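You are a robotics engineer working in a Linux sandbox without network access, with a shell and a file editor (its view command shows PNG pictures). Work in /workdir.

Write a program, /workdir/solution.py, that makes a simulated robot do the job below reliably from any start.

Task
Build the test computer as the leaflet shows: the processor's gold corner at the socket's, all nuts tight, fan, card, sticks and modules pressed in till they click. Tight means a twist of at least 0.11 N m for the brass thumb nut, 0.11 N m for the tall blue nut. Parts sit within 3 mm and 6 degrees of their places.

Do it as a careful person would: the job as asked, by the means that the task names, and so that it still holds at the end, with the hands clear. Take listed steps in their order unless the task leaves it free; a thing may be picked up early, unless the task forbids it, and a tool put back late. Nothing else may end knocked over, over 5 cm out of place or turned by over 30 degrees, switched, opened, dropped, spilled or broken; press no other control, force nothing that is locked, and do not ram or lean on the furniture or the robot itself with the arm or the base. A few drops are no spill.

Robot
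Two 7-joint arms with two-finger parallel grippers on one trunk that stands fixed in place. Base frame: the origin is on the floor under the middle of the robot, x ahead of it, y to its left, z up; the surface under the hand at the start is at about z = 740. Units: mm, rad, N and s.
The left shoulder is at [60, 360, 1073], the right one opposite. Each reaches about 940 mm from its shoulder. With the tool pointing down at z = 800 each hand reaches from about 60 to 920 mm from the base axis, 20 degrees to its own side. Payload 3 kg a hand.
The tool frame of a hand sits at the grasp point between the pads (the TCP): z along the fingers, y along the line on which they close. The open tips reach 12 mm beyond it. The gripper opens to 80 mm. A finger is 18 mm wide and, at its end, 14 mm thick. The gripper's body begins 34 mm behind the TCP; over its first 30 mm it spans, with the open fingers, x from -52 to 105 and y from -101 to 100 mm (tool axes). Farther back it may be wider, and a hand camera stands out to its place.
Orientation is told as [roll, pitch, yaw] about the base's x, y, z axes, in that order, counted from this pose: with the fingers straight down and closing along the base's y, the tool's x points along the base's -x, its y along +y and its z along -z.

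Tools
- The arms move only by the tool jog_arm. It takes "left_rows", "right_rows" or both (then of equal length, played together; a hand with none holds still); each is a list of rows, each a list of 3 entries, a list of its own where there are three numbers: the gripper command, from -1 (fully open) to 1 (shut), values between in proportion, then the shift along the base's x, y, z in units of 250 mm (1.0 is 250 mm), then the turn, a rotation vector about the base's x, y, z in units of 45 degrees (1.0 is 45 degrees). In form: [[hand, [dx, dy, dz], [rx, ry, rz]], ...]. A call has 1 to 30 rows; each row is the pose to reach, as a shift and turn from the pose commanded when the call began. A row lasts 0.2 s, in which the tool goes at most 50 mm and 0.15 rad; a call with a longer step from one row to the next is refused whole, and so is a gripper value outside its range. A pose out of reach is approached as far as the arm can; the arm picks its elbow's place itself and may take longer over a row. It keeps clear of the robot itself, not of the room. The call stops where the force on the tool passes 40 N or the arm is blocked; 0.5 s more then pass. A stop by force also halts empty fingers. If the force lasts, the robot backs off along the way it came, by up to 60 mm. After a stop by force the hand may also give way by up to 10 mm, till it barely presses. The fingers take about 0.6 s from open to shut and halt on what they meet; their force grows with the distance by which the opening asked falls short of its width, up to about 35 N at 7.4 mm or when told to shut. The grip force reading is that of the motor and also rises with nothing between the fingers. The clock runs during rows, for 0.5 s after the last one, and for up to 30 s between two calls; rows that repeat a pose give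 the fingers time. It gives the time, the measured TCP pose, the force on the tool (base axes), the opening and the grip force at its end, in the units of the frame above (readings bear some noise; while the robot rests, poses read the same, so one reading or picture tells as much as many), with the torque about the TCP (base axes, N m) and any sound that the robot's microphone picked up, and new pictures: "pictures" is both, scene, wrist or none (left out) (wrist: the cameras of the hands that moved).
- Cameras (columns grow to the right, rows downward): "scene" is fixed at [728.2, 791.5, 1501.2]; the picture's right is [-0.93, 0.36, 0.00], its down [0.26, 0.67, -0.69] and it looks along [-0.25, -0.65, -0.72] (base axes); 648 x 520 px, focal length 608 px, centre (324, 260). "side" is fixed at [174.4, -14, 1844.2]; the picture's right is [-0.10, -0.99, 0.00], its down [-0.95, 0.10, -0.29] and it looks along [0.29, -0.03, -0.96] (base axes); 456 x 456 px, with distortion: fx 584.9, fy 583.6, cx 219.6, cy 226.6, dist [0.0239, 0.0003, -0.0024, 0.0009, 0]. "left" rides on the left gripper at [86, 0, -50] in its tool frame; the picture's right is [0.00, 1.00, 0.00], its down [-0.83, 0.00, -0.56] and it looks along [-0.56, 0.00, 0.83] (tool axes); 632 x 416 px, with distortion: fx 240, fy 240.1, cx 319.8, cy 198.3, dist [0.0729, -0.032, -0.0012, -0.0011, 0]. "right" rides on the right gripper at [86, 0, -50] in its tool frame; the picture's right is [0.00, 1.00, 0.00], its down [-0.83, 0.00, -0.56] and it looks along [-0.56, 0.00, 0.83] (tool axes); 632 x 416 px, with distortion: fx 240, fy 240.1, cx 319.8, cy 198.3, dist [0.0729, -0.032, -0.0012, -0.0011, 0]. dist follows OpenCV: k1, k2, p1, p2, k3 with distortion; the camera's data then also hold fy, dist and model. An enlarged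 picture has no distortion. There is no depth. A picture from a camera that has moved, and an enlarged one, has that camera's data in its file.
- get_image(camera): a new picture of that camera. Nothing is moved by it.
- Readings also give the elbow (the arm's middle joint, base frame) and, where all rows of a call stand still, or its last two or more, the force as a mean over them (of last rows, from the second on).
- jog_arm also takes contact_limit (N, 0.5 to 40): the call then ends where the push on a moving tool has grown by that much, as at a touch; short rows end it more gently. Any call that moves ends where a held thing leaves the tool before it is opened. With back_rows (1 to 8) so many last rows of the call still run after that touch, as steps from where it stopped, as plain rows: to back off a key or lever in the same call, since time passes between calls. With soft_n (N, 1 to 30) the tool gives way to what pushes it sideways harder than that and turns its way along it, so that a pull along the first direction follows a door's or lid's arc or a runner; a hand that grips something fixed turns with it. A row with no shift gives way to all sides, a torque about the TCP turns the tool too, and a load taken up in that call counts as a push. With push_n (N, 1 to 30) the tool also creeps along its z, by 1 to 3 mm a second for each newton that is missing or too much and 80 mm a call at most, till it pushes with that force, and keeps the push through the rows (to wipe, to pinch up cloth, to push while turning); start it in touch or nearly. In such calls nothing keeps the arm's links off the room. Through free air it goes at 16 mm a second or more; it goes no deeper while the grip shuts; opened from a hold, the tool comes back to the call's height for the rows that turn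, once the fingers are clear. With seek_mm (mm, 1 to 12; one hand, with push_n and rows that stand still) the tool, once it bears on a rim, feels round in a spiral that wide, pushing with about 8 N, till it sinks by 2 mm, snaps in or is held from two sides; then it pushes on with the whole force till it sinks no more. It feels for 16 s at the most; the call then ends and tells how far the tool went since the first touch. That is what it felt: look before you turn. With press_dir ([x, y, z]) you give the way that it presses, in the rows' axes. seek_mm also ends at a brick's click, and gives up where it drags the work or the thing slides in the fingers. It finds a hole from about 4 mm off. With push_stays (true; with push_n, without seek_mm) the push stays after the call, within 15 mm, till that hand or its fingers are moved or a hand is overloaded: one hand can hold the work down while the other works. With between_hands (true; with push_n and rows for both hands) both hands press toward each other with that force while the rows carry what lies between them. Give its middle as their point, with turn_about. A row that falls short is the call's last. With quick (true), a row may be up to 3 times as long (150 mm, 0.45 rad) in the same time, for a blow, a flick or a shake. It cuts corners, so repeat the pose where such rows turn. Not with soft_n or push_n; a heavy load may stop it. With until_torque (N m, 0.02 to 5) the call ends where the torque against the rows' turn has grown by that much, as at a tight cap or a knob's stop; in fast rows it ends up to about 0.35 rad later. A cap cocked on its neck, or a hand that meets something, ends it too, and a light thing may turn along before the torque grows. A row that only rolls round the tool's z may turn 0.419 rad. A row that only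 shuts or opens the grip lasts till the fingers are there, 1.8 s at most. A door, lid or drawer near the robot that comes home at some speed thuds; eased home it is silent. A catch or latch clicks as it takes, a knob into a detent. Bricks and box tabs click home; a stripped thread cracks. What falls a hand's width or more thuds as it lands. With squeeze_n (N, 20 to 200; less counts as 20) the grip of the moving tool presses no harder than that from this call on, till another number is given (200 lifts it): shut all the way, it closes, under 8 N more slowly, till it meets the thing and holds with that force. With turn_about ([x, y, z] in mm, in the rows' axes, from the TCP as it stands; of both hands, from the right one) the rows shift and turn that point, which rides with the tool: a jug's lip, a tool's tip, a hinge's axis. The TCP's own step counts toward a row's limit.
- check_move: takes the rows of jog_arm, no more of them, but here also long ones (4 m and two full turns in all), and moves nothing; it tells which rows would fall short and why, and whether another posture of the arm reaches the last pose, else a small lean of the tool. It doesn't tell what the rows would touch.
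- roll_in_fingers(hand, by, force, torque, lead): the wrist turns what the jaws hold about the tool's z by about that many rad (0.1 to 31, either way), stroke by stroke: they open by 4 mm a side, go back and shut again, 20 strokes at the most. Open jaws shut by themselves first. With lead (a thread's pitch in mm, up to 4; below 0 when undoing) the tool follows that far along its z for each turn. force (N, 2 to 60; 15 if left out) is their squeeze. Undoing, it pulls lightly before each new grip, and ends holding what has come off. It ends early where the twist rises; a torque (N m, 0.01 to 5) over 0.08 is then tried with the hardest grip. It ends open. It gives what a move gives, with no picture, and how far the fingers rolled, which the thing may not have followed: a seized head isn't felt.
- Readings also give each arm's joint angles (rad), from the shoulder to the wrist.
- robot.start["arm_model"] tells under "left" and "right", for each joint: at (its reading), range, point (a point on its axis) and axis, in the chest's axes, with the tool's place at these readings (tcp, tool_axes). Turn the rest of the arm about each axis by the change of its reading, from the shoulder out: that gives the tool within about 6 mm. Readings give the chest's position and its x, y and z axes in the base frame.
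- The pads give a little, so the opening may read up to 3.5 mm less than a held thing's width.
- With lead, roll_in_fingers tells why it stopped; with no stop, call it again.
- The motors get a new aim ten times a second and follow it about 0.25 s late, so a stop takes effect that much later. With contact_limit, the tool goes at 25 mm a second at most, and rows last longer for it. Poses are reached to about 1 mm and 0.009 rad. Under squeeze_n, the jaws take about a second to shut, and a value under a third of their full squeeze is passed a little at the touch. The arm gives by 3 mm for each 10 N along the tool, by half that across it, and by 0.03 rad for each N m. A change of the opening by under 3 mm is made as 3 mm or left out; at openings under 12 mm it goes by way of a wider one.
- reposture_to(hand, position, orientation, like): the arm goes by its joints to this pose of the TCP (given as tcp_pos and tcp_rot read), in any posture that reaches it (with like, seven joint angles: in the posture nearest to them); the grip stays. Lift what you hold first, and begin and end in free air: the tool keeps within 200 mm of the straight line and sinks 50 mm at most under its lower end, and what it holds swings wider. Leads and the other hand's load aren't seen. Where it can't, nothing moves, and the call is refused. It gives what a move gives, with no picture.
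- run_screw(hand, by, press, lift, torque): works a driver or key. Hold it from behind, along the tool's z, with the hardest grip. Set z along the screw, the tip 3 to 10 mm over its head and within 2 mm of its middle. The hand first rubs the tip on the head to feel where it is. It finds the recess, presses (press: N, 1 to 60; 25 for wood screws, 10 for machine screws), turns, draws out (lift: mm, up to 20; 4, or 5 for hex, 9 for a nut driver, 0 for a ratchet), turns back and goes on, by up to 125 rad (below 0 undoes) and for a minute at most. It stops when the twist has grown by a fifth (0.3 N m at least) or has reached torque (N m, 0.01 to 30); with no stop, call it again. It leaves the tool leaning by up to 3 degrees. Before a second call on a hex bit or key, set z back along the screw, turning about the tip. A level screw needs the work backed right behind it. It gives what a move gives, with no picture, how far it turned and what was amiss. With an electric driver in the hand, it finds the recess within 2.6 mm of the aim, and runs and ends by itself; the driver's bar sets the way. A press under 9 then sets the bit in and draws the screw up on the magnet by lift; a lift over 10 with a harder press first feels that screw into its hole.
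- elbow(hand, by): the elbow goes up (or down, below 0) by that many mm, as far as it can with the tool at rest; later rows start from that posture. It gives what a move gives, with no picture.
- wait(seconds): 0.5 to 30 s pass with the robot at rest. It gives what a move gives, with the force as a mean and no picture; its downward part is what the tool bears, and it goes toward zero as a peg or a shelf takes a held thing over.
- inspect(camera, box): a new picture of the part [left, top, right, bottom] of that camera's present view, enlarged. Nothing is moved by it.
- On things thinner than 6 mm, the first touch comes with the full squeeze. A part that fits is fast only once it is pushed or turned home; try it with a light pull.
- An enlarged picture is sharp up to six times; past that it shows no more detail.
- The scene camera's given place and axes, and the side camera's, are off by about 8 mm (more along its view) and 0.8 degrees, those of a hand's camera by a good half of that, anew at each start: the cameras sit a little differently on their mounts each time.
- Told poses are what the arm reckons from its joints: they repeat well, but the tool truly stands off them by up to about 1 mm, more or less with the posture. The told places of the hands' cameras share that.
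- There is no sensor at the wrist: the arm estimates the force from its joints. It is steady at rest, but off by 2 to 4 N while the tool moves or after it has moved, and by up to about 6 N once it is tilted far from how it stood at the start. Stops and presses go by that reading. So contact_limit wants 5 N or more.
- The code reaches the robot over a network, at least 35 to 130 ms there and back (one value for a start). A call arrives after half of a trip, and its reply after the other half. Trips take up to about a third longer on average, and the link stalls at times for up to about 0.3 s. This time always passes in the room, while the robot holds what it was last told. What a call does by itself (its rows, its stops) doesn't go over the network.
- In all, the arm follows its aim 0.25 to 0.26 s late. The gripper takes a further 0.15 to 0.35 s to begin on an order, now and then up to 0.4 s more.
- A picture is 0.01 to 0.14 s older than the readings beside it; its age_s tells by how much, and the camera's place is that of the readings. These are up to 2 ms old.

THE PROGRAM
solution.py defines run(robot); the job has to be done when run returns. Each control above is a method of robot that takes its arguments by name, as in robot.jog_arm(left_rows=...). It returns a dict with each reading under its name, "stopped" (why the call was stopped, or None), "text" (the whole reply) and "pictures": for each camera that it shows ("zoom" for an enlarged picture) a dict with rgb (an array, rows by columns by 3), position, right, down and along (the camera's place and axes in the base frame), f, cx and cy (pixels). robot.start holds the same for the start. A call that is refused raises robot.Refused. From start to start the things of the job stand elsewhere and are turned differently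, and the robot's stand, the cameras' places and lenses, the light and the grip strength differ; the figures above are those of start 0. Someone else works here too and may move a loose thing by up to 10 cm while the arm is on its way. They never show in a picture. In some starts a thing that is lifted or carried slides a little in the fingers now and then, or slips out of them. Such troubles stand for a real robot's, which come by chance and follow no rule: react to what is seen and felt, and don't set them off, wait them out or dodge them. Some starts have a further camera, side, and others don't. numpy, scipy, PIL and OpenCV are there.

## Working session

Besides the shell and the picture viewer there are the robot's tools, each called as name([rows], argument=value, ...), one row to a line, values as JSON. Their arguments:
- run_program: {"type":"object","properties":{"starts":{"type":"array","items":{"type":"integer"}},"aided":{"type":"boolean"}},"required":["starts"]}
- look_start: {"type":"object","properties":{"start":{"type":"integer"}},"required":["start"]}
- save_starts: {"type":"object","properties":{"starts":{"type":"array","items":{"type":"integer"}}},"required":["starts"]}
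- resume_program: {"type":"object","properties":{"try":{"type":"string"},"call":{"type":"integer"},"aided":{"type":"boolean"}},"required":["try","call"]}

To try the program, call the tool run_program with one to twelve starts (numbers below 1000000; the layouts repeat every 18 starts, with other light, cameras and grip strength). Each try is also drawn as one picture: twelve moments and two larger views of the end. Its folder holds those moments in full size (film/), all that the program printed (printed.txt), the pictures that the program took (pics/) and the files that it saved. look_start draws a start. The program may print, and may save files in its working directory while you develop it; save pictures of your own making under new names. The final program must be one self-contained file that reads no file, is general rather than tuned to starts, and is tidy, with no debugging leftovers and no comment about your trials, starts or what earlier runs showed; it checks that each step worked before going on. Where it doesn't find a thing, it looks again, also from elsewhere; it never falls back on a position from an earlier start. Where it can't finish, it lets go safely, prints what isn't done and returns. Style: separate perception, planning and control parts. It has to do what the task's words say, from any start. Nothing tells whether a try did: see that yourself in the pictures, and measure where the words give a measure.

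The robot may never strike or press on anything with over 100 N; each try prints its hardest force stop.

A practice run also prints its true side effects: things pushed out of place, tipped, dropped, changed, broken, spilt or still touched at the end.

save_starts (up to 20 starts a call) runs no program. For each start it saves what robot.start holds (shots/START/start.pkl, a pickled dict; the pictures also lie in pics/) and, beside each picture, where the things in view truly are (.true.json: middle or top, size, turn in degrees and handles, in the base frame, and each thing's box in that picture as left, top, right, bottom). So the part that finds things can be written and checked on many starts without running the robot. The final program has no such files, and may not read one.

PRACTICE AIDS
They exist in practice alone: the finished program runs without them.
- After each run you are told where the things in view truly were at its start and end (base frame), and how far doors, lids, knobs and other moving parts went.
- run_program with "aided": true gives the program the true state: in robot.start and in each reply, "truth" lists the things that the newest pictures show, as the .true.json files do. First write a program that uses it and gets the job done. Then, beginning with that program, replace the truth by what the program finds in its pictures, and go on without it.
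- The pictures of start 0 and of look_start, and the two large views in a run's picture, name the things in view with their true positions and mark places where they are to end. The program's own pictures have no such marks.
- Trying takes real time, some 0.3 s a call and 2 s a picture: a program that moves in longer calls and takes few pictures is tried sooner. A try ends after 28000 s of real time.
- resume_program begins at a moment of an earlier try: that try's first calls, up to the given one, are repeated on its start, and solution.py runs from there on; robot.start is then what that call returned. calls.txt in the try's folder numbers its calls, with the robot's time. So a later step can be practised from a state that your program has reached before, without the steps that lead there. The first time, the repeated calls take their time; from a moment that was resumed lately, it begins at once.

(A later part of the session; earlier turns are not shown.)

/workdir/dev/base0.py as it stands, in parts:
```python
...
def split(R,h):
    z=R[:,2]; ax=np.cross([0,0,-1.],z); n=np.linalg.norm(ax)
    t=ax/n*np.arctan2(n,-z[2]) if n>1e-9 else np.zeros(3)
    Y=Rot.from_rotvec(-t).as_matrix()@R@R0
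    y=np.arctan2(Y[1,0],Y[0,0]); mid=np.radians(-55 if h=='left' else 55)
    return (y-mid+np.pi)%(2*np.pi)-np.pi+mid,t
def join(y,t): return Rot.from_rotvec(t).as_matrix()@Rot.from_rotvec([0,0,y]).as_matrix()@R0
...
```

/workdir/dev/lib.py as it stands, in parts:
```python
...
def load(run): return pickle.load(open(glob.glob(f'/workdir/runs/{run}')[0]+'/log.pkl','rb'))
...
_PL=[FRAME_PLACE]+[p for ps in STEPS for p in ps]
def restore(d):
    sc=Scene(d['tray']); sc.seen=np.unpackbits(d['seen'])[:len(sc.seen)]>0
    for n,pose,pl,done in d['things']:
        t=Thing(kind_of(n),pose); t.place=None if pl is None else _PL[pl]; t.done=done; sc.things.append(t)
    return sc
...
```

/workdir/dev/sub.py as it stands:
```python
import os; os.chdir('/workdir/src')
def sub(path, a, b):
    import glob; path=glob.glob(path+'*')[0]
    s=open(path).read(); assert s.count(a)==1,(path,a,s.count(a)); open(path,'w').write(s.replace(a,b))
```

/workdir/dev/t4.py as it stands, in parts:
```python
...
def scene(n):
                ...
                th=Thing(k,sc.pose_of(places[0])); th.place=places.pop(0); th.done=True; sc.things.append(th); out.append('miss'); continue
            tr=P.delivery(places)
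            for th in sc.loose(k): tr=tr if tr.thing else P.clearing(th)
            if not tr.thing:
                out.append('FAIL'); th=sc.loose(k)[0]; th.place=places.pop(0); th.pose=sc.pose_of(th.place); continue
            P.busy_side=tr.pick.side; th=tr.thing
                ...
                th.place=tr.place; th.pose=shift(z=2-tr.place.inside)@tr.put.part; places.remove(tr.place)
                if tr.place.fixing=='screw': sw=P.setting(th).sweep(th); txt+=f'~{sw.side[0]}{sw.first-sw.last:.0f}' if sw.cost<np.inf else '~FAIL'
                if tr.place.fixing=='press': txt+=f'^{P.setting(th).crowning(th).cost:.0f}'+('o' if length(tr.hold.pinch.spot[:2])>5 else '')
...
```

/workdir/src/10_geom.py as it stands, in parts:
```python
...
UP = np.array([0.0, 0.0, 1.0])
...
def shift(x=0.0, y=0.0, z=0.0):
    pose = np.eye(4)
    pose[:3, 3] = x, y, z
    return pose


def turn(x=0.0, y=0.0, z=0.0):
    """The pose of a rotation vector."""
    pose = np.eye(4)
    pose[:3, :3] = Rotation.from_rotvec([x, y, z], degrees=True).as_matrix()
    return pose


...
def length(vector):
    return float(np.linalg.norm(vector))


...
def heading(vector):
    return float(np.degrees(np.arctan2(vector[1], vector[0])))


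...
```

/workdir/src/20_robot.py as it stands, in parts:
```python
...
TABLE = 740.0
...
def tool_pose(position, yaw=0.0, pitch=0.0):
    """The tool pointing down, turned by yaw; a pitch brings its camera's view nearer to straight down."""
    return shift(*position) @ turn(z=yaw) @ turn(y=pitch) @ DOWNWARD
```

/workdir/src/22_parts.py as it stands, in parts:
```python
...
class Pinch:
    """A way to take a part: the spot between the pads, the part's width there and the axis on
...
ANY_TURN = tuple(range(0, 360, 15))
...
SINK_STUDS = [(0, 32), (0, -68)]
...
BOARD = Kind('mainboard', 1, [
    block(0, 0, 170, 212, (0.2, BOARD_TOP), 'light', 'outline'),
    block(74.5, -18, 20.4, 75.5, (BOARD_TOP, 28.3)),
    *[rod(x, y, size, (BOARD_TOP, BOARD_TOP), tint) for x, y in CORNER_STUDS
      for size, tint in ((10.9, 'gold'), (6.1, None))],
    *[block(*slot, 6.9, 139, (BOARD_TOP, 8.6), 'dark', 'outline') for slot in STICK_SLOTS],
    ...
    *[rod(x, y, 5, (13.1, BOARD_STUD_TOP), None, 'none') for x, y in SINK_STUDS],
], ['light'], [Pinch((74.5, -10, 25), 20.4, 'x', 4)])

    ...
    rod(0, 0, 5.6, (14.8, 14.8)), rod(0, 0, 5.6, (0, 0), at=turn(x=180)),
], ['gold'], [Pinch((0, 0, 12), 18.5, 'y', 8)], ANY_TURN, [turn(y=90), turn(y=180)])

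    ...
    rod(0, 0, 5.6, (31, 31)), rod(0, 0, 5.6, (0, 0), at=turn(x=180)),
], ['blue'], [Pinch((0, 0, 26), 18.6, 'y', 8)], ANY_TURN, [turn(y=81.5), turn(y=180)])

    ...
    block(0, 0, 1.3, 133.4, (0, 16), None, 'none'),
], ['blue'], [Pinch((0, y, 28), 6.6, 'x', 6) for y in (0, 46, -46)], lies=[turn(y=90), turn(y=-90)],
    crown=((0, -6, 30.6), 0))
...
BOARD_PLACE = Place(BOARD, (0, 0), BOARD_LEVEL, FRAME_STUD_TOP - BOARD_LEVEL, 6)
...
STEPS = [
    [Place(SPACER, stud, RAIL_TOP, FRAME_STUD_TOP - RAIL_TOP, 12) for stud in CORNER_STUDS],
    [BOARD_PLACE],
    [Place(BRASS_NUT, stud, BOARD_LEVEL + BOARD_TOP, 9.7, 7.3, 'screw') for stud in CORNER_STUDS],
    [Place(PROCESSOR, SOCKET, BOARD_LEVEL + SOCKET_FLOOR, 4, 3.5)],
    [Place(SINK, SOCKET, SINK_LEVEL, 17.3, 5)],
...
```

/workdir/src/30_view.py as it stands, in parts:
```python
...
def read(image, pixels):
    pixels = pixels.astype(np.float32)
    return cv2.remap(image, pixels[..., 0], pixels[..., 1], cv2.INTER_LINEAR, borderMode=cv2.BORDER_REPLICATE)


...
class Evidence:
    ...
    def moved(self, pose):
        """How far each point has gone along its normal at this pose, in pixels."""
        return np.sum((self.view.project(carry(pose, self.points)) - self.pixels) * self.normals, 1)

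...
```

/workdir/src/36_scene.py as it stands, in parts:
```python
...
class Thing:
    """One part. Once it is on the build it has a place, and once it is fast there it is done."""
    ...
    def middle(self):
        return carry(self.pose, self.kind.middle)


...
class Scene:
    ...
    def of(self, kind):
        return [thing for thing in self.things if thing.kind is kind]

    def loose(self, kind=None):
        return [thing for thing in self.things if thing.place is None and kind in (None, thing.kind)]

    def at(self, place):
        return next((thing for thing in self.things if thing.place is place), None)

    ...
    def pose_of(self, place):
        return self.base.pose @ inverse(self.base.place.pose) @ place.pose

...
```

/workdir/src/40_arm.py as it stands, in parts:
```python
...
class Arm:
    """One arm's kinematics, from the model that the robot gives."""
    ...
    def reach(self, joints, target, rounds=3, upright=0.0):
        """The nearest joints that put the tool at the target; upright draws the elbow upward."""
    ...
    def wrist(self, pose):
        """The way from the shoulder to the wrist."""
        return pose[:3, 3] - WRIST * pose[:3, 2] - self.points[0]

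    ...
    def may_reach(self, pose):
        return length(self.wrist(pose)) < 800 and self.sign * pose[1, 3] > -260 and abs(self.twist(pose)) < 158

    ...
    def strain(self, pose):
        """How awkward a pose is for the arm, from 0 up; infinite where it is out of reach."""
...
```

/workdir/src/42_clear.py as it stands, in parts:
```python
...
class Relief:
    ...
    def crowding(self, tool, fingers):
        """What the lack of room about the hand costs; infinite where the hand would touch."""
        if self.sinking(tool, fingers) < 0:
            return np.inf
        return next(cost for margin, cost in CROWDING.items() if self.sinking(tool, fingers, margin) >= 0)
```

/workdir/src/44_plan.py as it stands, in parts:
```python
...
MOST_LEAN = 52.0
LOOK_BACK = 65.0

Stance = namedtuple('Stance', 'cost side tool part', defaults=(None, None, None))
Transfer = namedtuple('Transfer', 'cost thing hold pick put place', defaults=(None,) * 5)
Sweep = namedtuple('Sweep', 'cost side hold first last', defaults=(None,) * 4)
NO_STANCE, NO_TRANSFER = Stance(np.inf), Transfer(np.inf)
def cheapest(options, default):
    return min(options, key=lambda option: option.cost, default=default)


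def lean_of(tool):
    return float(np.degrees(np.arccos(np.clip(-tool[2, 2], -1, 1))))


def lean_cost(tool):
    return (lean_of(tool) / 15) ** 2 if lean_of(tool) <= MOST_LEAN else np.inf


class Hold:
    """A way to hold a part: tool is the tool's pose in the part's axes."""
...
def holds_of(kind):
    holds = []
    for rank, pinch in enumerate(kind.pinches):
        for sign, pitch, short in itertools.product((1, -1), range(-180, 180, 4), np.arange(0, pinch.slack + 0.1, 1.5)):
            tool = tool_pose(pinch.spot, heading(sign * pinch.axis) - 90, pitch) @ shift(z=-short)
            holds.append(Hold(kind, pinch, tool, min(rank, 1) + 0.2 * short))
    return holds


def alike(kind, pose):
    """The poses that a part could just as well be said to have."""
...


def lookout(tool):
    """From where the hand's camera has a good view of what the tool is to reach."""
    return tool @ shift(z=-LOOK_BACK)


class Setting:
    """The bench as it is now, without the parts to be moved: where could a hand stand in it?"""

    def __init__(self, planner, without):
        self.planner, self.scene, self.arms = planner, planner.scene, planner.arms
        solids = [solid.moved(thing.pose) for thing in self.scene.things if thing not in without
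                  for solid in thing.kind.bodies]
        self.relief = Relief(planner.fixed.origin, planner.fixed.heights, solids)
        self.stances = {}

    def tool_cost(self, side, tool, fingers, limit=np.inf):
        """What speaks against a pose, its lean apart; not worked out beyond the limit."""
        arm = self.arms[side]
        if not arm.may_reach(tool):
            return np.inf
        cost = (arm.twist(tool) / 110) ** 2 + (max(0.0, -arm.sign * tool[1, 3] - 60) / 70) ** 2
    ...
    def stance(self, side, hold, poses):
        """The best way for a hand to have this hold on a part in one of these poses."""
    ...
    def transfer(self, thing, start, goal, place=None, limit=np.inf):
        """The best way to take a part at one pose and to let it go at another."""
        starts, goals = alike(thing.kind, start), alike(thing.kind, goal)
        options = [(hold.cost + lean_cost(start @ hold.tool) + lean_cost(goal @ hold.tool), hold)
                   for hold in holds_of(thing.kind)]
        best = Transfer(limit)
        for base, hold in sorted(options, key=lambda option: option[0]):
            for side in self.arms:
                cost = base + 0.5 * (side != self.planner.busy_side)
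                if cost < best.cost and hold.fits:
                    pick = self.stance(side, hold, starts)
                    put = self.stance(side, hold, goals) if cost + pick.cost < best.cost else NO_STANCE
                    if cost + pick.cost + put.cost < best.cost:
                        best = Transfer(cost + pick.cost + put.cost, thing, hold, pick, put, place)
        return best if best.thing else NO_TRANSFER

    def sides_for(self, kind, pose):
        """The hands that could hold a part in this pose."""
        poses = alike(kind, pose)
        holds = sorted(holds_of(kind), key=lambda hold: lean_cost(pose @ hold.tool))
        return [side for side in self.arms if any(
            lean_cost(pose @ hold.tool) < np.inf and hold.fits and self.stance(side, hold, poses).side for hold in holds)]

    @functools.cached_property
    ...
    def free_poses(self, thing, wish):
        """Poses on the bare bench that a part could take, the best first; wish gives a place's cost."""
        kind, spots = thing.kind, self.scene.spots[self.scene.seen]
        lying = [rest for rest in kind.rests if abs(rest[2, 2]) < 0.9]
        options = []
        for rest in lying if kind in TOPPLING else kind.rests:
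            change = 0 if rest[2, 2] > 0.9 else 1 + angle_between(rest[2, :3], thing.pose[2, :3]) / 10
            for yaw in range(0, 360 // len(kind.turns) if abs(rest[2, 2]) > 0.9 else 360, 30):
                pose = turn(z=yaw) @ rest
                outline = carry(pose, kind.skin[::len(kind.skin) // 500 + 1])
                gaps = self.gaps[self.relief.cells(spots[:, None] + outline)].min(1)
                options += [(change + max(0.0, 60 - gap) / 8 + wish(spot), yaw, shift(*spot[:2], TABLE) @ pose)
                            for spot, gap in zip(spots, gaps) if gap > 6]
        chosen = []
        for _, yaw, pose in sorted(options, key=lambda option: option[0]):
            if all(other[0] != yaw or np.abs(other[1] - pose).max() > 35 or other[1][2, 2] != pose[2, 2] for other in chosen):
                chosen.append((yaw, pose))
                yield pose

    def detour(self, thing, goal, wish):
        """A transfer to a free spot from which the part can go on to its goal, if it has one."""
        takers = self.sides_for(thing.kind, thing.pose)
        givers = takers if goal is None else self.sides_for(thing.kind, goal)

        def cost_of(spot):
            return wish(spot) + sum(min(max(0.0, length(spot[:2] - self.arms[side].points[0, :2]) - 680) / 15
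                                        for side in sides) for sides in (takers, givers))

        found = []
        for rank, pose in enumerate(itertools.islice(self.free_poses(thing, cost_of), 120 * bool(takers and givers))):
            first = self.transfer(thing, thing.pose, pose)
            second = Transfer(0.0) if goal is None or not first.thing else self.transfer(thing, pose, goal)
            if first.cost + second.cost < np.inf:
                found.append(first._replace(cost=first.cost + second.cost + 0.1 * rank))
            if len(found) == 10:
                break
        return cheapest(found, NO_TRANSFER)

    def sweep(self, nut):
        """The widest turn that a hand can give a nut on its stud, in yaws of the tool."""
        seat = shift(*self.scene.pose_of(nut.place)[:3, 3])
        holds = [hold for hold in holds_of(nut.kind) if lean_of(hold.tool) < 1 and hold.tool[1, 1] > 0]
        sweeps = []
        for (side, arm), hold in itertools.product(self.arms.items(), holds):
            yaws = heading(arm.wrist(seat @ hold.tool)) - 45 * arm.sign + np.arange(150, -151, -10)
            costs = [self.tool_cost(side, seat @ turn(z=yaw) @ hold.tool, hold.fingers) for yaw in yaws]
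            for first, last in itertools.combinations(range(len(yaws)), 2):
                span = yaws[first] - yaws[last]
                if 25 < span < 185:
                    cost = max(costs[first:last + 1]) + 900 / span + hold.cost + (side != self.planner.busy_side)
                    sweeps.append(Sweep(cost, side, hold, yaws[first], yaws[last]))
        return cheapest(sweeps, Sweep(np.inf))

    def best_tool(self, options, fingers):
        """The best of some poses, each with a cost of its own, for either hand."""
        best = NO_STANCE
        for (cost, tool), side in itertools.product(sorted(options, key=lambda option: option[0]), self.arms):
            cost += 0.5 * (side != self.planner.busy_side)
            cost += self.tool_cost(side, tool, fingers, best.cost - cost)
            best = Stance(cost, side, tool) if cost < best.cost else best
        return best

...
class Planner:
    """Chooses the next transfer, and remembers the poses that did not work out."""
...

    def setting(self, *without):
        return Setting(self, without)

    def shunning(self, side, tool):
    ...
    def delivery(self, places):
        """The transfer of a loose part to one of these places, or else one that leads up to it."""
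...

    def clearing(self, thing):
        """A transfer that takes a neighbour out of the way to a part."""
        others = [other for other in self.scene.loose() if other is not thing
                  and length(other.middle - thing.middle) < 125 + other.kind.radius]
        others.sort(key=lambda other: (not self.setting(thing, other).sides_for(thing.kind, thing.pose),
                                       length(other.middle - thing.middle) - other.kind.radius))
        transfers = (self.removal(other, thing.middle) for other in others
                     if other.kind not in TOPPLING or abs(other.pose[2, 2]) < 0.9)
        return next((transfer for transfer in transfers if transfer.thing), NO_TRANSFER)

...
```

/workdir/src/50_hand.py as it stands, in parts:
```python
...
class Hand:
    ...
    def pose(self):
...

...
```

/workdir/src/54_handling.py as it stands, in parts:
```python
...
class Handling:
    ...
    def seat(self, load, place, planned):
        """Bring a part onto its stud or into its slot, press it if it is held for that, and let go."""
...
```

```bash
cd /workdir; grep -n "g0" runs/015_start0/log.txt | sed -n '1,400p' | grep -i -B0 -A0 " l " | awk 'NR>=14 && NR<=32' | cut -c1-170; python3 - <<'E'
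exec(open('/workdir/dev/sub.py').read())
sub('22',"[Pinch((0, y, 28), 6.6, 'x', 6) for y in (0, 46, -46)]","[Pinch((0, y, 28), 6.6, 'x', 6) for y in (0, 52, -52)]")
sub('22',"[Pinch((74.5, -10, 25), 20.4, 'x', 4)]","[Pinch((*SINK_STUDS[0], 15.5), 10, 'y', 0), Pinch((74.5, -10, 25), 20.4, 'x', 4)]")
s=open('/workdir/dev/t4.py').read()
s=s.replace("th.place=places.pop(0); th.pose=sc.pose_of(th.place); continue","th.pose=sc.pose_of(places[0]); th.place=places.pop(0); continue")
open('/workdir/dev/t4.py','w').write(s)
E
cat > /tmp/b.py <<'E'
import sys; sys.argv=sys.argv[:1]
exec(open('/workdir/dev/t4.py').read())
n=0; s=pickle.load(open(f'/workdir/shots/{n}/start.pkl','rb')); arms={k:Arm(s,k) for k in('left','right')}
sc=scene(n); P=Planner(sc,arms)
for places in STEPS[:6]:
    for pl in places:
        k=pl.kind; th=(sc.loose(k) or [None])[0]
        if th is None: th=Thing(k,np.eye(4)); sc.things.append(th)
        th.pose=sc.pose_of(pl); th.place=pl
        if pl.fixing:
            S=P.setting(th); seat=shift(*th.pose[:3,3])
            for h in [h for h in holds_of(k) if lean_of(h.tool)<1 and h.tool[1,1]>0][::2]:
                print(k.name[:3],h.tool[2,3],*[f'{S.relief.crowding(seat@turn(z=y)@h.tool,h.fingers):.0f}' for y in range(-90,271,15)])
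E
python3 /tmp/b.py
```

```text
69:[60] l  3r g0  > 482.7 198.8 753.9 | 0.3 0.1 0.0 | F -1 1 -2 T -0.17 -0.06 0.01 w 13.2 36 
72:[62] l  2r g0  > 482.8 198.7 814.1 | 0.3 0.2 0.1 | F -1 1 -2 T -0.12 0.03 -0.04 w 13.2 35 
73:[63] l  4r g0  > 548.6 125.9 832.9 | -0.2 -0.2 -0.4 | F -1 0 -1 T -0.10 -0.03 -0.04 w 13.2 36 
76:[65] l  1r g0  > 548.6 126.6 811.1 | -0.2 -0.1 -0.1 | F -1 2 -0 T -0.32 -0.03 0.08 w 13.2 35 
77:[66] l  6r g0 contact=6 > 549.0 126.2 788.2 | -0.2 0.0 -0.1 | F -2 1 0 T -0.23 -0.13 -0.02 w 13.2 35 
85:[73] l  3r g0  > 558.1 403.7 754.0 | 0.1 0.1 -0.1 | F 0 2 -2 T -0.19 0.17 0.00 w 12.4 35 
88:[75] l  2r g0  > 557.9 403.5 813.7 | 0.2 0.2 -0.1 | F -1 2 -2 T -0.31 -0.03 0.06 w 12.4 35 
89:[76] l  13r g0  > 548.6 -66.1 832.4 | -0.4 -0.2 0.1 | F -1 2 -2 T -0.21 -0.05 -0.01 w 12.4 35 
92:[78] l  1r g0  > 548.6 -65.4 811.5 | 0.2 -0.2 0.2 | F -2 1 -2 T -0.11 -0.25 -0.05 w 12.4 35 
93:[79] l  6r g0 contact=6 > 549.3 -65.8 787.6 | 0.2 -0.2 0.1 | F -2 1 -2 T -0.05 -0.04 0.02 w 12.4 35 
105:[89] l  3r g0  > 805.7 555.6 766.5 | 0.0 0.1 -0.3 | F -2 0 -1 T -0.31 -0.16 -0.22 w 20.9 35 
106:[90] l  28r g0  > 699.6 19.4 837.6 | 0.3 -0.2 -90.4 | F -1 2 -5 T -0.29 -0.11 0.03 w 20.9 35 
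109:[92] l  1r g0  > 699.9 20.8 822.0 | 0.1 0.0 -89.9 | F -0 2 -4 T -0.17 -0.09 0.06 w 20.9 36 
110:[93] l  8r g0 contact=6 > 699.7 20.7 808.5 | 0.0 0.1 -89.9 | F 0 0 -0 T 0.00 -0.06 -0.06 w 20.9 35 
147:[127] l  3r g0  > 457.6 105.2 754.7 | -0.3 0.0 -0.2 | F -2 1 1 T -0.04 -0.14 0.08 w 17.9 35 
150:[129] l  2r g0  > 457.6 105.0 814.7 | -0.2 0.1 -0.2 | F -0 2 -2 T -0.21 0.01 -0.07 w 17.9 35 
151:[130] l  8r g0  > 628.4 36.4 904.1 | -0.1 15.2 0.0 | F -2 2 -2 T -0.28 0.02 0.06 w 17.9 35 
154:[132] l  9r g0  > 548.9 127.0 814.0 | 0.1 0.0 39.9 | F -1 1 -1 T -0.17 0.04 0.06 w 17.9 35 
155:[133] l  8r g0 contact=6 > 549.0 126.6 803.5 | 0.4 0.0 39.9 | F 0 1 -2 T -0.01 0.12 -0.01 w 17.8 35 row 7: TOUCH
bra 12.0 inf inf inf inf inf inf inf inf inf inf inf inf inf inf inf inf inf inf inf inf inf inf inf inf inf
bra 15.0 inf inf inf 2 2 2 2 2 2 2 inf inf inf inf inf 2 inf inf inf inf inf 2 inf inf inf
bra 18.0 inf inf inf 2 2 2 2 2 2 2 inf inf inf inf inf 2 inf inf inf inf inf 2 inf inf inf
bra 12.0 inf inf inf inf inf inf inf inf inf inf inf inf inf inf inf inf inf inf inf inf inf inf inf inf inf
bra 15.0 inf inf inf 2 2 2 2 2 2 14 inf inf inf inf inf 2 inf inf inf inf inf 14 inf inf inf
bra 18.0 inf inf inf 2 2 2 2 2 2 6 inf inf inf inf inf 2 inf inf inf inf inf 6 inf inf inf
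bra 12.0 inf inf inf inf inf inf inf inf inf inf inf inf inf inf inf inf inf inf inf inf inf inf inf inf inf
bra 15.0 2 2 2 2 2 2 2 2 2 2 2 2 2 2 2 2 2 2 2 2 2 2 2 2 2
bra 18.0 2 2 2 2 2 2 2 2 2 2 2 2 2 2 2 2 2 2 2 2 2 2 2 2 2
bra 12.0 inf inf inf inf inf inf inf inf inf inf inf inf inf inf inf inf inf inf inf inf inf inf inf inf inf
bra 15.0 inf inf inf inf inf inf inf inf 14 2 2 2 inf inf inf inf inf inf inf inf 14 2 2 2 inf
bra 18.0 6 inf inf inf inf inf inf inf 14 2 2 2 6 inf inf inf inf inf inf inf 14 2 2 2 6
blu 26.0 0 2 inf inf inf inf inf inf inf inf inf 2 0 2 inf inf inf inf inf inf inf inf inf 2 0
blu 29.0 0 2 inf inf inf inf inf inf inf inf inf 2 0 2 inf inf inf inf inf inf inf inf inf 2 0
blu 32.0 0 1 14 inf inf 6 1 6 inf inf 14 1 0 1 14 inf inf 6 1 6 inf inf 14 1 0
blu 26.0 0 2 inf inf inf inf inf inf inf inf inf 2 0 2 inf inf inf inf inf inf inf inf inf 2 0
blu 29.0 0 2 inf inf inf inf inf inf inf inf inf 2 0 2 inf inf inf inf inf inf inf inf inf 2 0
blu 32.0 0 1 14 inf inf 6 1 6 inf inf 14 1 0 1 14 inf inf 6 1 6 inf inf 14 1 0
```

```bash
cd /workdir; python3 - <<'E'
exec(open('/workdir/dev/sub.py').read())
sub('22',"[Pinch((0, 0, 26), 18.6, 'y', 8)]","[Pinch((0, 0, 27), 18.6, 'y', 9)]")
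sub('22',"[Pinch((0, 0, 12), 18.5, 'y', 8)]","[Pinch((0, 0, 12), 18.5, 'y', 9)]")
sub('44',"        seat = shift(*self.scene.pose_of(nut.place)[:3, 3])\n        holds","        seat = shift(*self.scene.pose_of(nut.place)[:3, 3] - UP)\n        holds")
E
(timeout 570 python3 dev/t4.py 0 1 2 3 4 5 6 7 9 > /tmp/o1 2>&1 &  timeout 570 python3 dev/t4.py 8 10 14 11 12 13 15 16 17 >/tmp/o2 2>&1; wait); cat /tmp/o1 /tmp/o2
```

```text
0 | spa l4 l4 l3 miss | mai l1 | bra l2~l90 l2~l90 l2~l80 l2~l180 | pro r10 | hea r2 | blu r20p46/36~r180 [blu l38] l16p42/40~l180 | fan r2^1 | mem r3^1o r2^1o | net r2^0 | red r1^1 | pur r1^1 | yel r22p38/52^1 41s
1 | spa r4 r6 miss miss | mai l3 | bra l2~l90 r4~r90 l3~l180 miss | pro r10 | hea r2 | blu r0~r180 r21p42/40~r180 | fan r0^0 | mem r3^1o r2^1o | net r2^0 | red r1^0 | pur r1^1 | yel r1^0 22s
2 | spa r3 r5 l3 l4 | mai l1 | bra l1~l90 r2~r90 r2~r180 r2~r80 | pro r17 | hea r1 | blu r20p38/44~r180 [blu l60p43/42] r20p29/52~r180 | fan r0^0 | mem r3^1o r2^1o | net r2^0 | red r1^0 | pur r1^1 | yel [yel r43] r24p42/48^0 56s
3 | spa l4 l6 miss miss | mai l3 | bra l2~l100 r2~r90 r2~r180 r3~r80 | pro r10 | hea r3p16/16 | blu r1~r180 [blu r39] r16p41/40~r180 | fan r1^0 | mem r3^1o r2^1o | net r2^0 | red r1^1 | pur r1^1 | yel FAIL 56s
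4 | spa r5 l3 l3 l3 | mai l1 | bra r2~r90 l2~l90 l1~r90 miss | pro r18 | hea r2 | blu r18p42/40~r180 l19p34/48~l180 | fan r3^0 | mem r3^1o r2^1o | net r2^0 | red r4^1 | pur r1^1 | yel r1^0 30s
5 | spa l6 l4 l4 l21 | mai l1 | bra r2~r90 l2~l90 l2~r90 l2~l180 | pro r10 | hea r0 | blu l18p46/36~l180 l16p42/40~l180 | fan r1^0 | mem r3^1o r2^1o | net r2^1 | red r4^1 | pur r1^1 | yel [yel r47] r22p38/52^0 37s
6 | spa r3 r3 r3 l6 | mai l2 | bra l2~l90 r2~r90 r1~r180 r2~r80 | pro r10 | hea r4p16/16 | blu l17p42/40~l180 FAIL | fan r4^0 | mem r3^1o r2^1o | net r1^0 | red r1^0 | pur r1^1 | yel FAIL 60s
7 | spa r4 r3 l3 miss | mai l1 | bra l2~l90 r2~r90 r2~r180 miss | pro r18 | hea r5 | blu l19p33/48~l180 r25p46/36~r180 | fan r1^0 | mem r3^1o r2^1o | net r1^0 | red r1^0 | pur r1^1 | yel FAIL 38s
9 | spa r3 r4 [mai l1] l3 miss | mai l1 | bra l1~l90 r2~r90 r2~r180 r2~r80 | pro r22p32/32 | hea r2 | blu [blu r36] r17p46/36~r180 [blu r36] r16p41/40~r180 | fan r2^0 | mem r3^1o r2^1o | net r1^0 | red r1^0 | pur r1^1 | yel FAIL 74s
8 | spa l5 r4 l3 miss | mai l1 | bra l3~l90 r3~r90 r1~r180 l3~l80 | pro r17 | hea r0 | blu l20p42/40~l180 [blu r34] r16p33/48~r180 | fan r0^0 | mem r3^1o r2^1o | net r2^1 | red r6^2 | pur r1^0 | yel r37p38/52^0 46s
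10 | spa r6 r3 r3 l30p24/24 | mai l3 | bra r5~FAIL r1~r90 r1~r180 FAIL | pro r17 | hea r1 | blu r23p29/52~r180 [blu r40] r17p41/40~r180 | fan r1^0 | mem r3^1o r2^1o | net r1^0 | red r2^1 | pur r1^0 | yel [yel r44] r23p46/44^0 48s
14 | spa l5 r7 l4 l3 | mai l1 | bra l3~l90 r3~r90 r2~r180 miss | pro r9 | hea r0 | blu r18p42/40~r180 [blu l39] r18p46/36~r180 | fan r0^0 | mem r3^1o r2^1o | net r2^1 | red r6^2 | pur r1^0 | yel [yel r40] r22p42/48^0 45s
11 | spa l4 l5 miss miss | mai l1 | bra l2~l90 l2~l90 l2~l80 l2~l180 | pro r10 | hea r1 | blu r1~r180 l19p29/52~l180 | fan r2^1 | mem r3^1o r2^1o | net r2^0 | red r1^1 | pur r1^1 | yel [yel r41] r23p38/52^1 34s
12 | spa l4 l9p20/20 miss miss | mai l2 | bra l1~l90 r2~r90 r1~r180 l2~l80 | pro r10 | hea r2 | blu FAIL FAIL | fan r0^0 | mem r3^1o r2^1o | net r1^0 | red r2^1 | pur r1^1 | yel r1^0 24s
13 | spa l4 l6 l5 l19p32/32 | mai l2 | bra l2~l90 r3~r90 miss miss | pro r17 | hea r1 | blu l21p38/44~l180 FAIL | fan r2^0 | mem r3^1o r2^1o | net r2^0 | red r1^0 | pur r1^1 | yel [yel r42] r24p42/48^0 31s
15 | spa l4 l9p16/16 miss miss | mai l1 | bra l1~l90 r2~r90 r2~r180 miss | pro r9 | hea r2 | blu r0~r180 r18p33/48~r180 | fan r0^0 | mem r3^1o r2^1o | net r1^0 | red r2^1 | pur r1^1 | yel FAIL 15s
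16 | spa l4 l4 l4 l5 | mai l1 | bra l2~l90 l2~l90 l2~l80 l2~l180 | pro r10 | hea r2 | blu [blu r39] l18p46/36~l180 [blu r83p50/51] l22p29/52~l180 | fan r1^1 | mem r3^1o r2^1o | net r2^0 | red r1^1 | pur r1^1 | yel [yel r42] r23p38/52^1 59s
17 | spa r6 l4 l3 l7 | mai l1 | bra r2~r90 l2~l90 miss miss | pro r10 | hea r1 | blu r16p34/48~r180 FAIL | fan r1^0 | mem r3^1o r2^1o | net r2^0 | red r4^1 | pur r1^1 | yel [yel r40] r22p38/52^0 32s
```

```bash
cd /workdir; python3 - <<'E'
s=open('/workdir/dev/t4.py').read()
s=s.replace("out.append('FAIL'); th","out.append('FAIL'); pickle.dump(dict(tray=sc.tray,seen=np.packbits(sc.seen),things=[(t.kind.name,t.pose,_PL.index(t.place) if t.place else None,t.done) for t in sc.things],places=[_PL.index(p) for p in places]),open(f'/tmp/fail_{n}_{k.name[:3]}.pkl','wb')); th")
open('/workdir/dev/t4.py','w').write(s)
E
rm -f /tmp/fail_*; (timeout 570 python3 dev/t4.py 3 6 7 9  > /tmp/o1 2>&1 &  timeout 570 python3 dev/t4.py 10 12 13 15 17 >/tmp/o2 2>&1; wait)
cat > dev/t5.py <<'E'
import sys; A=sys.argv[1:]; sys.argv=sys.argv[:1]
exec(open('/workdir/dev/t4.py').read())
def why(S,side,h,pose):
    a=S.arms[side]; best='R'
    for q in alike(h.kind,pose):
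        tool=q@h.tool
        r=('R' if length(a.wrist(tool))>=800 else 'T') if not a.may_reach(tool) else 'C' if S.relief.crowding(tool,h.fingers)==np.inf else 'S' if a.strain(tool)==np.inf else 'L' if a.strain(lookout(tool))==np.inf else '.'
        best=max(best,r,key='RTCSL.'.index)
    return best
for f in A:
    d=pickle.load(open(f,'rb')); n=int(f.split('_')[1]); sc=restore(d); places=[_PL[i] for i in d['places']]
    s=pickle.load(open(f'/workdir/shots/{n}/start.pkl','rb')); arms={k:Arm(s,k) for k in('left','right')}; P=Planner(sc,arms)
    k=places[0].kind; th=sc.loose(k)[0]; S=P.setting(th)
    for pl in places:
      goal=P.goal(pl)
      print(f[10:-4],th.middle.round(),'top dir',round(heading(th.pose[:3,2])),'goal',goal[:2,3].round(),'takers',S.sides_for(k,th.pose),'givers',S.sides_for(k,goal))
      for side in arms:
        for sg in(1,-1):
            hs=[h for h in holds_of(k) if h.cost in(0,0.2*3,0.2*6) and (h.tool[:3,1]@k.pinches[0].axis)*sg>0 and max(lean_of(th.pose@h.tool),lean_of(goal@h.tool))<=60 and h.fits]
            hs.sort(key=lambda h:(h.cost,lean_of(goal@h.tool)))
            a,b=(''.join(why(S,side,h,p) for h in hs) for p in(th.pose,goal))
            if hs and '.' in a+b: print('   ',side[0],sg,a,b)
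E
python3 dev/t5.py /tmp/fail_*
```

```text
10_bra [770. 217. 747.] top dir 0 goal [ 648. -216.] takers [] givers ['left', 'right']
    l 1 CCCCCCCCCCCCCCCCCCCCCCCCCCCCCCCCCCCCCCCCCCCCCCCCCCCCCCCCCCCCCCCCCCCCCCCCCCCCCCCCCCCCCCCCCCCCC RRRCC.C.C.C..............C.CLCCRRR.........S............C.CLCCRRR........................C.C.
    l -1 CCCCCCCCCCCCCCCCCCCCCCCCCCCCCCCCCCCCCCCCCCCCCCCCCCCCCCCCCCCCCCCCCCCCCCCCCCCCCCCCCCCCCCCCCCCCC RRRCC.C.C.C..............C.CLCCRRR.........S............C.CLCCRRR........................C.C.
    r 1 RRRRRRRRRRRRRRRRRRRCCCCCCCCCCCCRRRRRRRRRRRRRRRRRRRCCCCCCCCCCCCRRRRRRRRRRRRRRRRRRRCCCCCCCCCCCC .....................S.S.C.C.C......................S.S.C.C.C........................S.S.C.C.
    r -1 RRRRRRRRRRRRRRRRRRRCCCCCCCCCCCCRRRRRRRRRRRRRRRRRRRCCCCCCCCCCCCRRRRRRRRRRRRRRRRRRRCCCCCCCCCCCC .....................S.S.C.C.C......................S.S.C.C.C........................S.S.C.C.
12_blu [555. -30. 749.] top dir -105 goal [674. -88.] takers [] givers ['left', 'right']
    l 1 CCCCCCCCCCCCCCCCCCCCCCCCCCCCCC .......SCC.......LSC........SC
    l -1 TTTTTTTTTTTTTTTTTTTTTTTTTTTTTT ..............................
    r 1 TTTTTTTTTTTTTTTTTTTTTTTTTTTTTT ..............................
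    r -1 CCCCCCCCCCCCCCCCCCCCCCCCCCCCCC ..............................
13_blu [455. -75. 749.] top dir -70 goal [624. -87.] takers [] givers ['left', 'right']
    l 1 CCCCCCCCCCCCCCCCCCCCCCCCCCCCCC .......SSS.......LSS........SS
    l -1 CCCCCCCCCCCCCCCCCCCCCCCCCCCCCC ..............................
    r 1 CCCCCCCCCCCCCCCCCCCCCCCCCCCCCC ..............................
    r -1 CCCCCCCCCCCCCCCCCCCCCCCCCCCCCC ..............................
15_yel [ 673. -434.  746.] top dir 37 goal [604. -63.] takers [] givers ['left', 'right']
    l 1 RRRRRRRRRRRRRRRRRRRRRRRR ...LLL.....LLL.....LLL..
    l -1 RRRRRRRRRRRRRRRRRRRRRRRR ........................
    r 1 CCCCCCCCCCCCCCCCCCCCCCCC ......SS..L...SS..L...SS
    r -1 TTTTTTTTTTTTTTTTTTTTTTTT ......SS......SS......SS
17_blu [546. -30. 749.] top dir -68 goal [674.  62.] takers [] givers ['left', 'right']
    l 1 RRCCCCCCCCRRCCCCCCCCRRRCCCCCCC .........C....................
    l -1 RRTTTTTTTTRRTTTTTTTTRRRTTTTTTT ..............................
    r 1 CCCCCCCCCCCCCCCCCCCCCCCCCCCCCC .......LCC.......LCC........LC
    r -1 CCCCCCCCCCCCCCCCCCCCCCCCCCCCCC ..............................
3_yel [ 468. -469.  746.] top dir 40 goal [505. -63.] takers ['right'] givers ['left', 'right']
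    l 1 RRRRRRRRRRRRRRRRRRRRRRRR .LLLLLL..LLLLLL..LLLLLL.
    l -1 RRRRRRRRRRRRRRRRRRRRRRRR ........................
    r 1 CCCCCCCCCCCCCCCCCCCCCCCC LLLLSSSSLLLL.SSSLLLL.SSS
    r -1 TTTTTTTTTTTTTTTTTTTTTTTT ....SSSS.....SSS.....SSS
6_blu [ 449. -181.  749.] top dir 133 goal [ 573. -137.] takers [] givers ['left', 'right']
    l 1 CCCCCCCCCCCCCCCCCCCCCCCCCCCCCC .......SCC.......SSC........SC
    l -1 CCCCCCCCCCCCCCCCCCCCCCCCCCCCCC ..............................
    r 1 CCCCCCCCCCCCCCCCCCCCCCCCCCCCCC ..............................
    r -1 CCCCCCCCCCCCCCCCCCCCCCCCCCCCCC ..............................
6_yel [ 615. -542.  746.] top dir 46 goal [ 503. -113.] takers ['right'] givers ['left', 'right']
    l 1 RRRRRRRRRRRRRRRRRRRRRRRR ..LLSLLL..LLSSLL..LLSSLL
    l -1 RRRRRRRRRRRRRRRRRRRRRRRR ........................
    r -1 TTTTTTTTTTTTTTTTTTTTTTTT ...SSSSS...SSSSS...SSSSS
7_yel [ 559. -494.  746.] top dir -143 goal [ 503. -113.] takers ['right'] givers ['left', 'right']
    l 1 RRRRRRRRRRRRRRRRRRRRRRRR ..LLSLLL..LLSLLL..LLSSLL
    l -1 RRRRRRRRRRRRRRRRRRRRRRRR ........................
    r -1 CCCCCCCCCCCCCCCCCCCCCCCC ...SSSSS...SSSSS...SSSSS
9_yel [ 542. -531.  746.] top dir 4 goal [ 554. -114.] takers ['right'] givers ['left', 'right']
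    l 1 RRRRRRRRRRRRRRRRRRRRRRRR ...LLLLL...LLLLL...LLLLL
    l -1 RRRRRRRRRRRRRRRRRRRRRRRR ........................
    r 1 CCCCCCCCCCCCCCCCCCCCCCCC .LLSSSSS.LLSSSSS.LLSSSSS
    r -1 CCCCCCCCCCCCCCCCCCCCCCCC ...SSSSS...SSSSS...SSSSS
```

```bash
cd /workdir; cat > /tmp/e.py <<'E'
exec(open('/workdir/dev/sub.py').read())
sub('22',"[Pinch((0, 0, 27), 18.6, 'y', 9)], ANY_TURN","[Pinch((0, 0, 27), 18.6, 'y', 9), Pinch((0, 0, 15.5), 31, 'z', 9)], ANY_TURN")
sub('44',"""def lean_of(tool):
    return float(np.degrees(np.arccos(np.clip(-tool[2, 2], -1, 1))))


def lean_cost(tool):
    return (lean_of(tool) / 15) ** 2 if lean_of(tool) <= MOST_LEAN else np.inf
""","""def lean_of(tools):
    return np.degrees(np.arccos(np.clip(-tools[..., 2, 2], -1, 1)))


def lean_cost(tools):
    return np.where(lean_of(tools) <= MOST_LEAN, (lean_of(tools) / 15) ** 2, np.inf)
""")
sub('44',"""            tool = tool_pose(pinch.spot, heading(sign * pinch.axis) - 90, pitch) @ shift(z=-short)
            holds.append(Hold(kind, pinch, tool, min(rank, 1) + 0.2 * short))
    return holds
""","""            across = turn(x=90 * sign) if pinch.axis[2] else turn(z=heading(sign * pinch.axis) - 90)
            tool = shift(*pinch.spot) @ across @ tool_pose((0, 0, 0), 0, pitch) @ shift(z=-short)
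            holds.append(Hold(kind, pinch, tool, min(rank, 1) * kind.second_best + 0.2 * short))
    return holds, np.array([hold.tool for hold in holds]), np.array([hold.cost for hold in holds])


def holds_for(kind, *poses):
    \"\"\"The holds that serve a part in all of these poses, with their costs, the best first.\"\"\"
    holds, tools, costs = holds_of(kind)
    costs = costs + sum(lean_cost(pose @ tools) for pose in poses)
    return [(costs[index], holds[index]) for index in np.argsort(costs, kind='stable') if costs[index] < np.inf]
""".replace(" * kind.second_best",""))
sub('44','''    """The bench as it is now, without the parts to be moved: where could a hand stand in it?"""

    def __init__(self, planner, without):
        self.planner, self.scene, self.arms = planner, planner.scene, planner.arms
        solids = [solid.moved(thing.pose) for thing in self.scene.things if thing not in without
                  for solid in thing.kind.bodies]
''','''    """The bench without the parts to be moved, and with any places filled: where could a hand stand?"""

    def __init__(self, planner, without, filled):
        self.planner, self.scene, self.arms = planner, planner.scene, planner.arms
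        parts = [(thing.kind, thing.pose) for thing in self.scene.things if thing not in without]
        parts += [(place.kind, self.scene.pose_of(place)) for place in filled]
        solids = [solid.moved(pose) for kind, pose in parts for solid in kind.bodies]
''')
sub('44',"""        options = [(hold.cost + lean_cost(start @ hold.tool) + lean_cost(goal @ hold.tool), hold)
                   for hold in holds_of(thing.kind)]
        best = Transfer(limit)
        for base, hold in sorted(options, key=lambda option: option[0]):
            for side in self.arms:
                cost = base + 0.5 * (side != self.planner.busy_side)
                if cost < best.cost and hold.fits:
                    pick = self.stance(side, hold, starts)
                    put = self.stance(side, hold, goals) if cost + pick.cost < best.cost else NO_STANCE
                    if cost + pick.cost + put.cost < best.cost:
                        best = Transfer(cost + pick.cost + put.cost, thing, hold, pick, put, place)
""","""        best = Transfer(limit)
        for (cost, hold), side in itertools.product(holds_for(thing.kind, start, goal), self.arms):
            cost += 0.5 * (side != self.planner.busy_side)
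            if cost < best.cost and hold.fits:
                put = self.stance(side, hold, goals)
                pick = self.stance(side, hold, starts) if cost + put.cost < best.cost else NO_STANCE
                if cost + pick.cost + put.cost < best.cost:
                    best = Transfer(cost + pick.cost + put.cost, thing, hold, pick, put, place)
""")
sub('44','''    def sides_for(self, kind, pose):
        """The hands that could hold a part in this pose."""
        poses = alike(kind, pose)
        holds = sorted(holds_of(kind), key=lambda hold: lean_cost(pose @ hold.tool))
        return [side for side in self.arms if any(
            lean_cost(pose @ hold.tool) < np.inf and hold.fits and self.stance(side, hold, poses).side for hold in holds)]
''','''    def sides_for(self, kind, pose, *others, limit=np.inf):
        """The hands that could have a part in this pose, with a hold that would serve other poses too."""
        poses, holds = alike(kind, pose), holds_for(kind, pose, *others)
        return [side for side in self.arms if any(
            hold.fits and cost + self.stance(side, hold, poses).cost < limit for cost, hold in holds if cost < limit)]
''')
sub('44',"""            if all(other[0] != yaw or np.abs(other[1] - pose).max() > 35 or other[1][2, 2] != pose[2, 2] for other in chosen):
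                chosen.append((yaw, pose))
                yield pose
""","""            near = chosen.setdefault(pose[:3, :3].tobytes(), [])
            if all(length(other - pose[:2, 3]) > 50 for other in near):
                near.append(pose[:2, 3])
                yield pose
""")
sub('44',"""        chosen = []
        for _, yaw, pose in sorted""","""        chosen = {}
        for _, pose in sorted""")
sub('44',"wish(spot), yaw, shift(*spot[:2], TABLE) @ pose)\n                            for spot, gap in zip(spots, gaps) if gap > 6]","cost, shift(*spot[:2], TABLE) @ pose)\n                            for spot, gap, cost in zip(spots, gaps, wishes) if gap > 6]")
sub('44',"        options = []\n        for rest in lying","        options, wishes = [], [wish(spot) for spot in spots]\n        for rest in lying")
s=open('/workdir/src/44_plan.py').read()
a=s.index("    def detour("); b=s.index("    def best_tool(")
s=s[:a]+'''    def detour(self, thing, goal, wish, later=None):
        """A transfer to a free spot from which the part can go on to its goal, if it has one.

        later is the setting in which it will go on, where that is not this one.
        """
        kind, later = thing.kind, later or self
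        takers = self.sides_for(kind, thing.pose)
        givers = takers if goal is None else later.sides_for(kind, goal, thing.pose) or later.sides_for(kind, goal)

        def cost_of(spot):
            return wish(spot) + sum(min(max(0.0, length(spot[:2] - self.arms[side].points[0, :2]) - 620) / 15
                                        for side in sides) for sides in (takers, givers))

        found = []
        for rank, pose in enumerate(itertools.islice(later.free_poses(thing, cost_of), 600 * bool(takers and givers))):
            limit = cheapest(found, NO_TRANSFER).cost - 0.03 * rank
            second = Transfer(0.0) if goal is None else later.transfer(thing, pose, goal, limit=limit)
            first = self.transfer(thing, thing.pose, pose, limit=limit - second.cost) if second.cost < limit else second
            if first.thing:
                found.append(first._replace(cost=first.cost + second.cost + 0.03 * rank))
            if found and 0.03 * rank > 0.1 * found[-1].cost:
                break
        return cheapest(found, NO_TRANSFER)

    def sweep(self, nut):
        """The widest turn that a hand can give a nut on its stud, in yaws of the tool."""
        seat, best = shift(*self.scene.pose_of(nut.place)[:3, 3] - UP), Sweep(np.inf)
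        for (base, hold), (side, arm) in itertools.product(holds_for(nut.kind, seat), self.arms.items()):
            base += lean_of(hold.tool) / 2 + (side != self.planner.busy_side)
            if base + 5 < best.cost and hold.tool[1, 1] > 0.5 and lean_of(hold.tool) < 17:
                yaws = heading(arm.wrist(seat @ hold.tool)) - 45 * arm.sign + np.arange(150, -151, -10)
                costs = [self.tool_cost(side, seat @ turn(z=yaw) @ hold.tool, hold.fingers) for yaw in yaws]
                for first, last in itertools.combinations(range(len(yaws)), 2):
                    span = yaws[first] - yaws[last]
                    cost = base + max(costs[first:last + 1]) + 900 / span
                    if 25 < span < 185 and cost < best.cost:
                        best = Sweep(cost, side, hold, yaws[first], yaws[last])
        return best

'''+s[b:]
open('/workdir/src/44_plan.py','w').write(s)
sub('44',"""    def setting(self, *without):
        return Setting(self, without)
""","""    def setting(self, *without, filled=()):
        return Setting(self, without, filled)
""")
sub('44',"""    def clearing(self, thing):
""","""    def forestalling(self):
        \"\"\"A transfer that moves a part which the growing build would put out of reach.\"\"\"
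        for number, places in enumerate(STEPS):
            filled = [place for earlier in STEPS[:number] for place in earlier if not self.scene.at(place)]
            for thing in self.scene.loose(places[0].kind) if BOARD_PLACE in filled else ():
                later = self.setting(thing, *self.scene.of(BOARD), filled=filled)
                if not later.sides_for(thing.kind, thing.pose, limit=EASY):
                    now = self.setting(thing)
                    transfer = now.detour(thing, self.goal(places[0]), lambda spot: length(spot - thing.middle) / 200,
                                          self.setting(thing, filled=filled))
                    if transfer.thing and transfer.pick.cost < EASY / 2:
                        return transfer
        return NO_TRANSFER

    def clearing(self, thing):
""")
sub('44',"LOOK_BACK = 65.0\n","LOOK_BACK = 65.0\nEASY = 24.0\n")
s=open('/workdir/dev/t4.py').read()
s=s.replace("            tr=P.delivery(places)\n","            tr=P.forestalling() if k is BOARD else NO_TRANSFER\n            tr=tr if tr.thing else P.delivery(places)\n")
s=s.replace("~{sw.side[0]}{sw.first-sw.last:.0f}","~{sw.side[0]}{sw.first-sw.last:.0f}{\"p%d\"%lean_of(sw.hold.tool) if lean_of(sw.hold.tool)>1 else \"\"}")
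open('/workdir/dev/t4.py','w').write(s)
E
python3 /tmp/e.py; rm -f /tmp/fail_*; (timeout 570 python3 dev/t4.py 3 6 7 9 2 16 > /tmp/o1 2>&1 &  timeout 570 python3 dev/t4.py 10 12 13 15 17 5 >/tmp/o2 2>&1; wait); cat /tmp/o1 /tmp/o2 | sed 's/| fan.*| yel/| yel/'
```

```text
/workdir/src/44_plan.py:198: RuntimeWarning: invalid value encountered in subtract
  cost += self.tool_cost(side, tool, fingers, best.cost - cost)
3 | spa l4 l6 miss miss | mai l3 | bra l2~l100 r2~r90 r2~r180 r3~r80 | pro r10 | hea r3p16/16 | blu r1~r180 [blu r36] r18p33/48~r180 | yel FAIL 103s
6 | spa r3 r3 r3 l6 | mai l2 | bra l2~l90 r2~r90 r1~r180 r2~r80 | pro r10 | hea r4p16/16 | blu l17p42/40~l180 [blu l46] r17p41/40~r180 | yel FAIL 144s
7 | spa r4 r3 l3 miss | mai l1 | bra l2~l90 r2~r90 r2~r180 miss | pro r18 | hea r5 | blu l19p33/48~l180 r25p46/36~r180 | yel FAIL 52s
9 | spa r3 r4 [mai l1] l3 miss | mai l1 | bra l1~l90 r2~r90 r2~r180 r2~r80 | pro r22p32/32 | hea r2 | blu [blu r33] r17p46/36~r180 [blu r34] r16p33/48~r180 | yel FAIL 143s
/workdir/src/44_plan.py:198: RuntimeWarning: invalid value encountered in subtract
  cost += self.tool_cost(side, tool, fingers, best.cost - cost)
10 | spa r6 r3 r3 l30p24/24 | mai l3 | bra r5~r80p8 r1~r90 r1~r180 FAIL | pro r17 | hea r1 | blu r23p29/52~r180 [blu r36] r17p41/40~r180 | yel [yel r45] r24p46/44^inf 99s
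12 | spa l4 l10p20/20 miss miss | mai [blu l20] l2 | bra l1~l90 r2~r90 r1~r180 l2~l80 | pro r10 | hea r2 | blu l17p41/40~l180 [blu r36] r16p33/48~r180 | yel r1^inf 86s
13 | spa l4 l6 l5 l19p32/32 | mai l2 | bra l2~l90 r3~r90 miss miss | pro r17 | hea r1 | blu l21p38/44~l180 [blu r40] r18p41/40~r180 | yel [yel r42] r24p42/48^inf 119s
15 | spa l4 l9p16/16 miss miss | mai l1 | bra l1~l90 r2~r90 r2~r180 miss | pro r9 | hea r2 | blu r0~r180 r18p33/48~r180 | yel FAIL 31s
17 | spa r6 l4 l3 l7 | mai l1 | bra r2~r90 l2~l90 miss miss | pro r10 | hea r1 | blu r16p34/48~r180 [blu r41] l16p37/44~l180 | yel [yel r40] r22p38/52^inf 110s
5 | spa l6 l4 l4 l21 | mai l1 | bra r2~r90 l2~l90 l2~r90 l2~l180 | pro r10 | hea r0 | blu l18p42/40~l180 l16p42/40~l180 | yel [yel r46] r22p38/52^inf 104s
```

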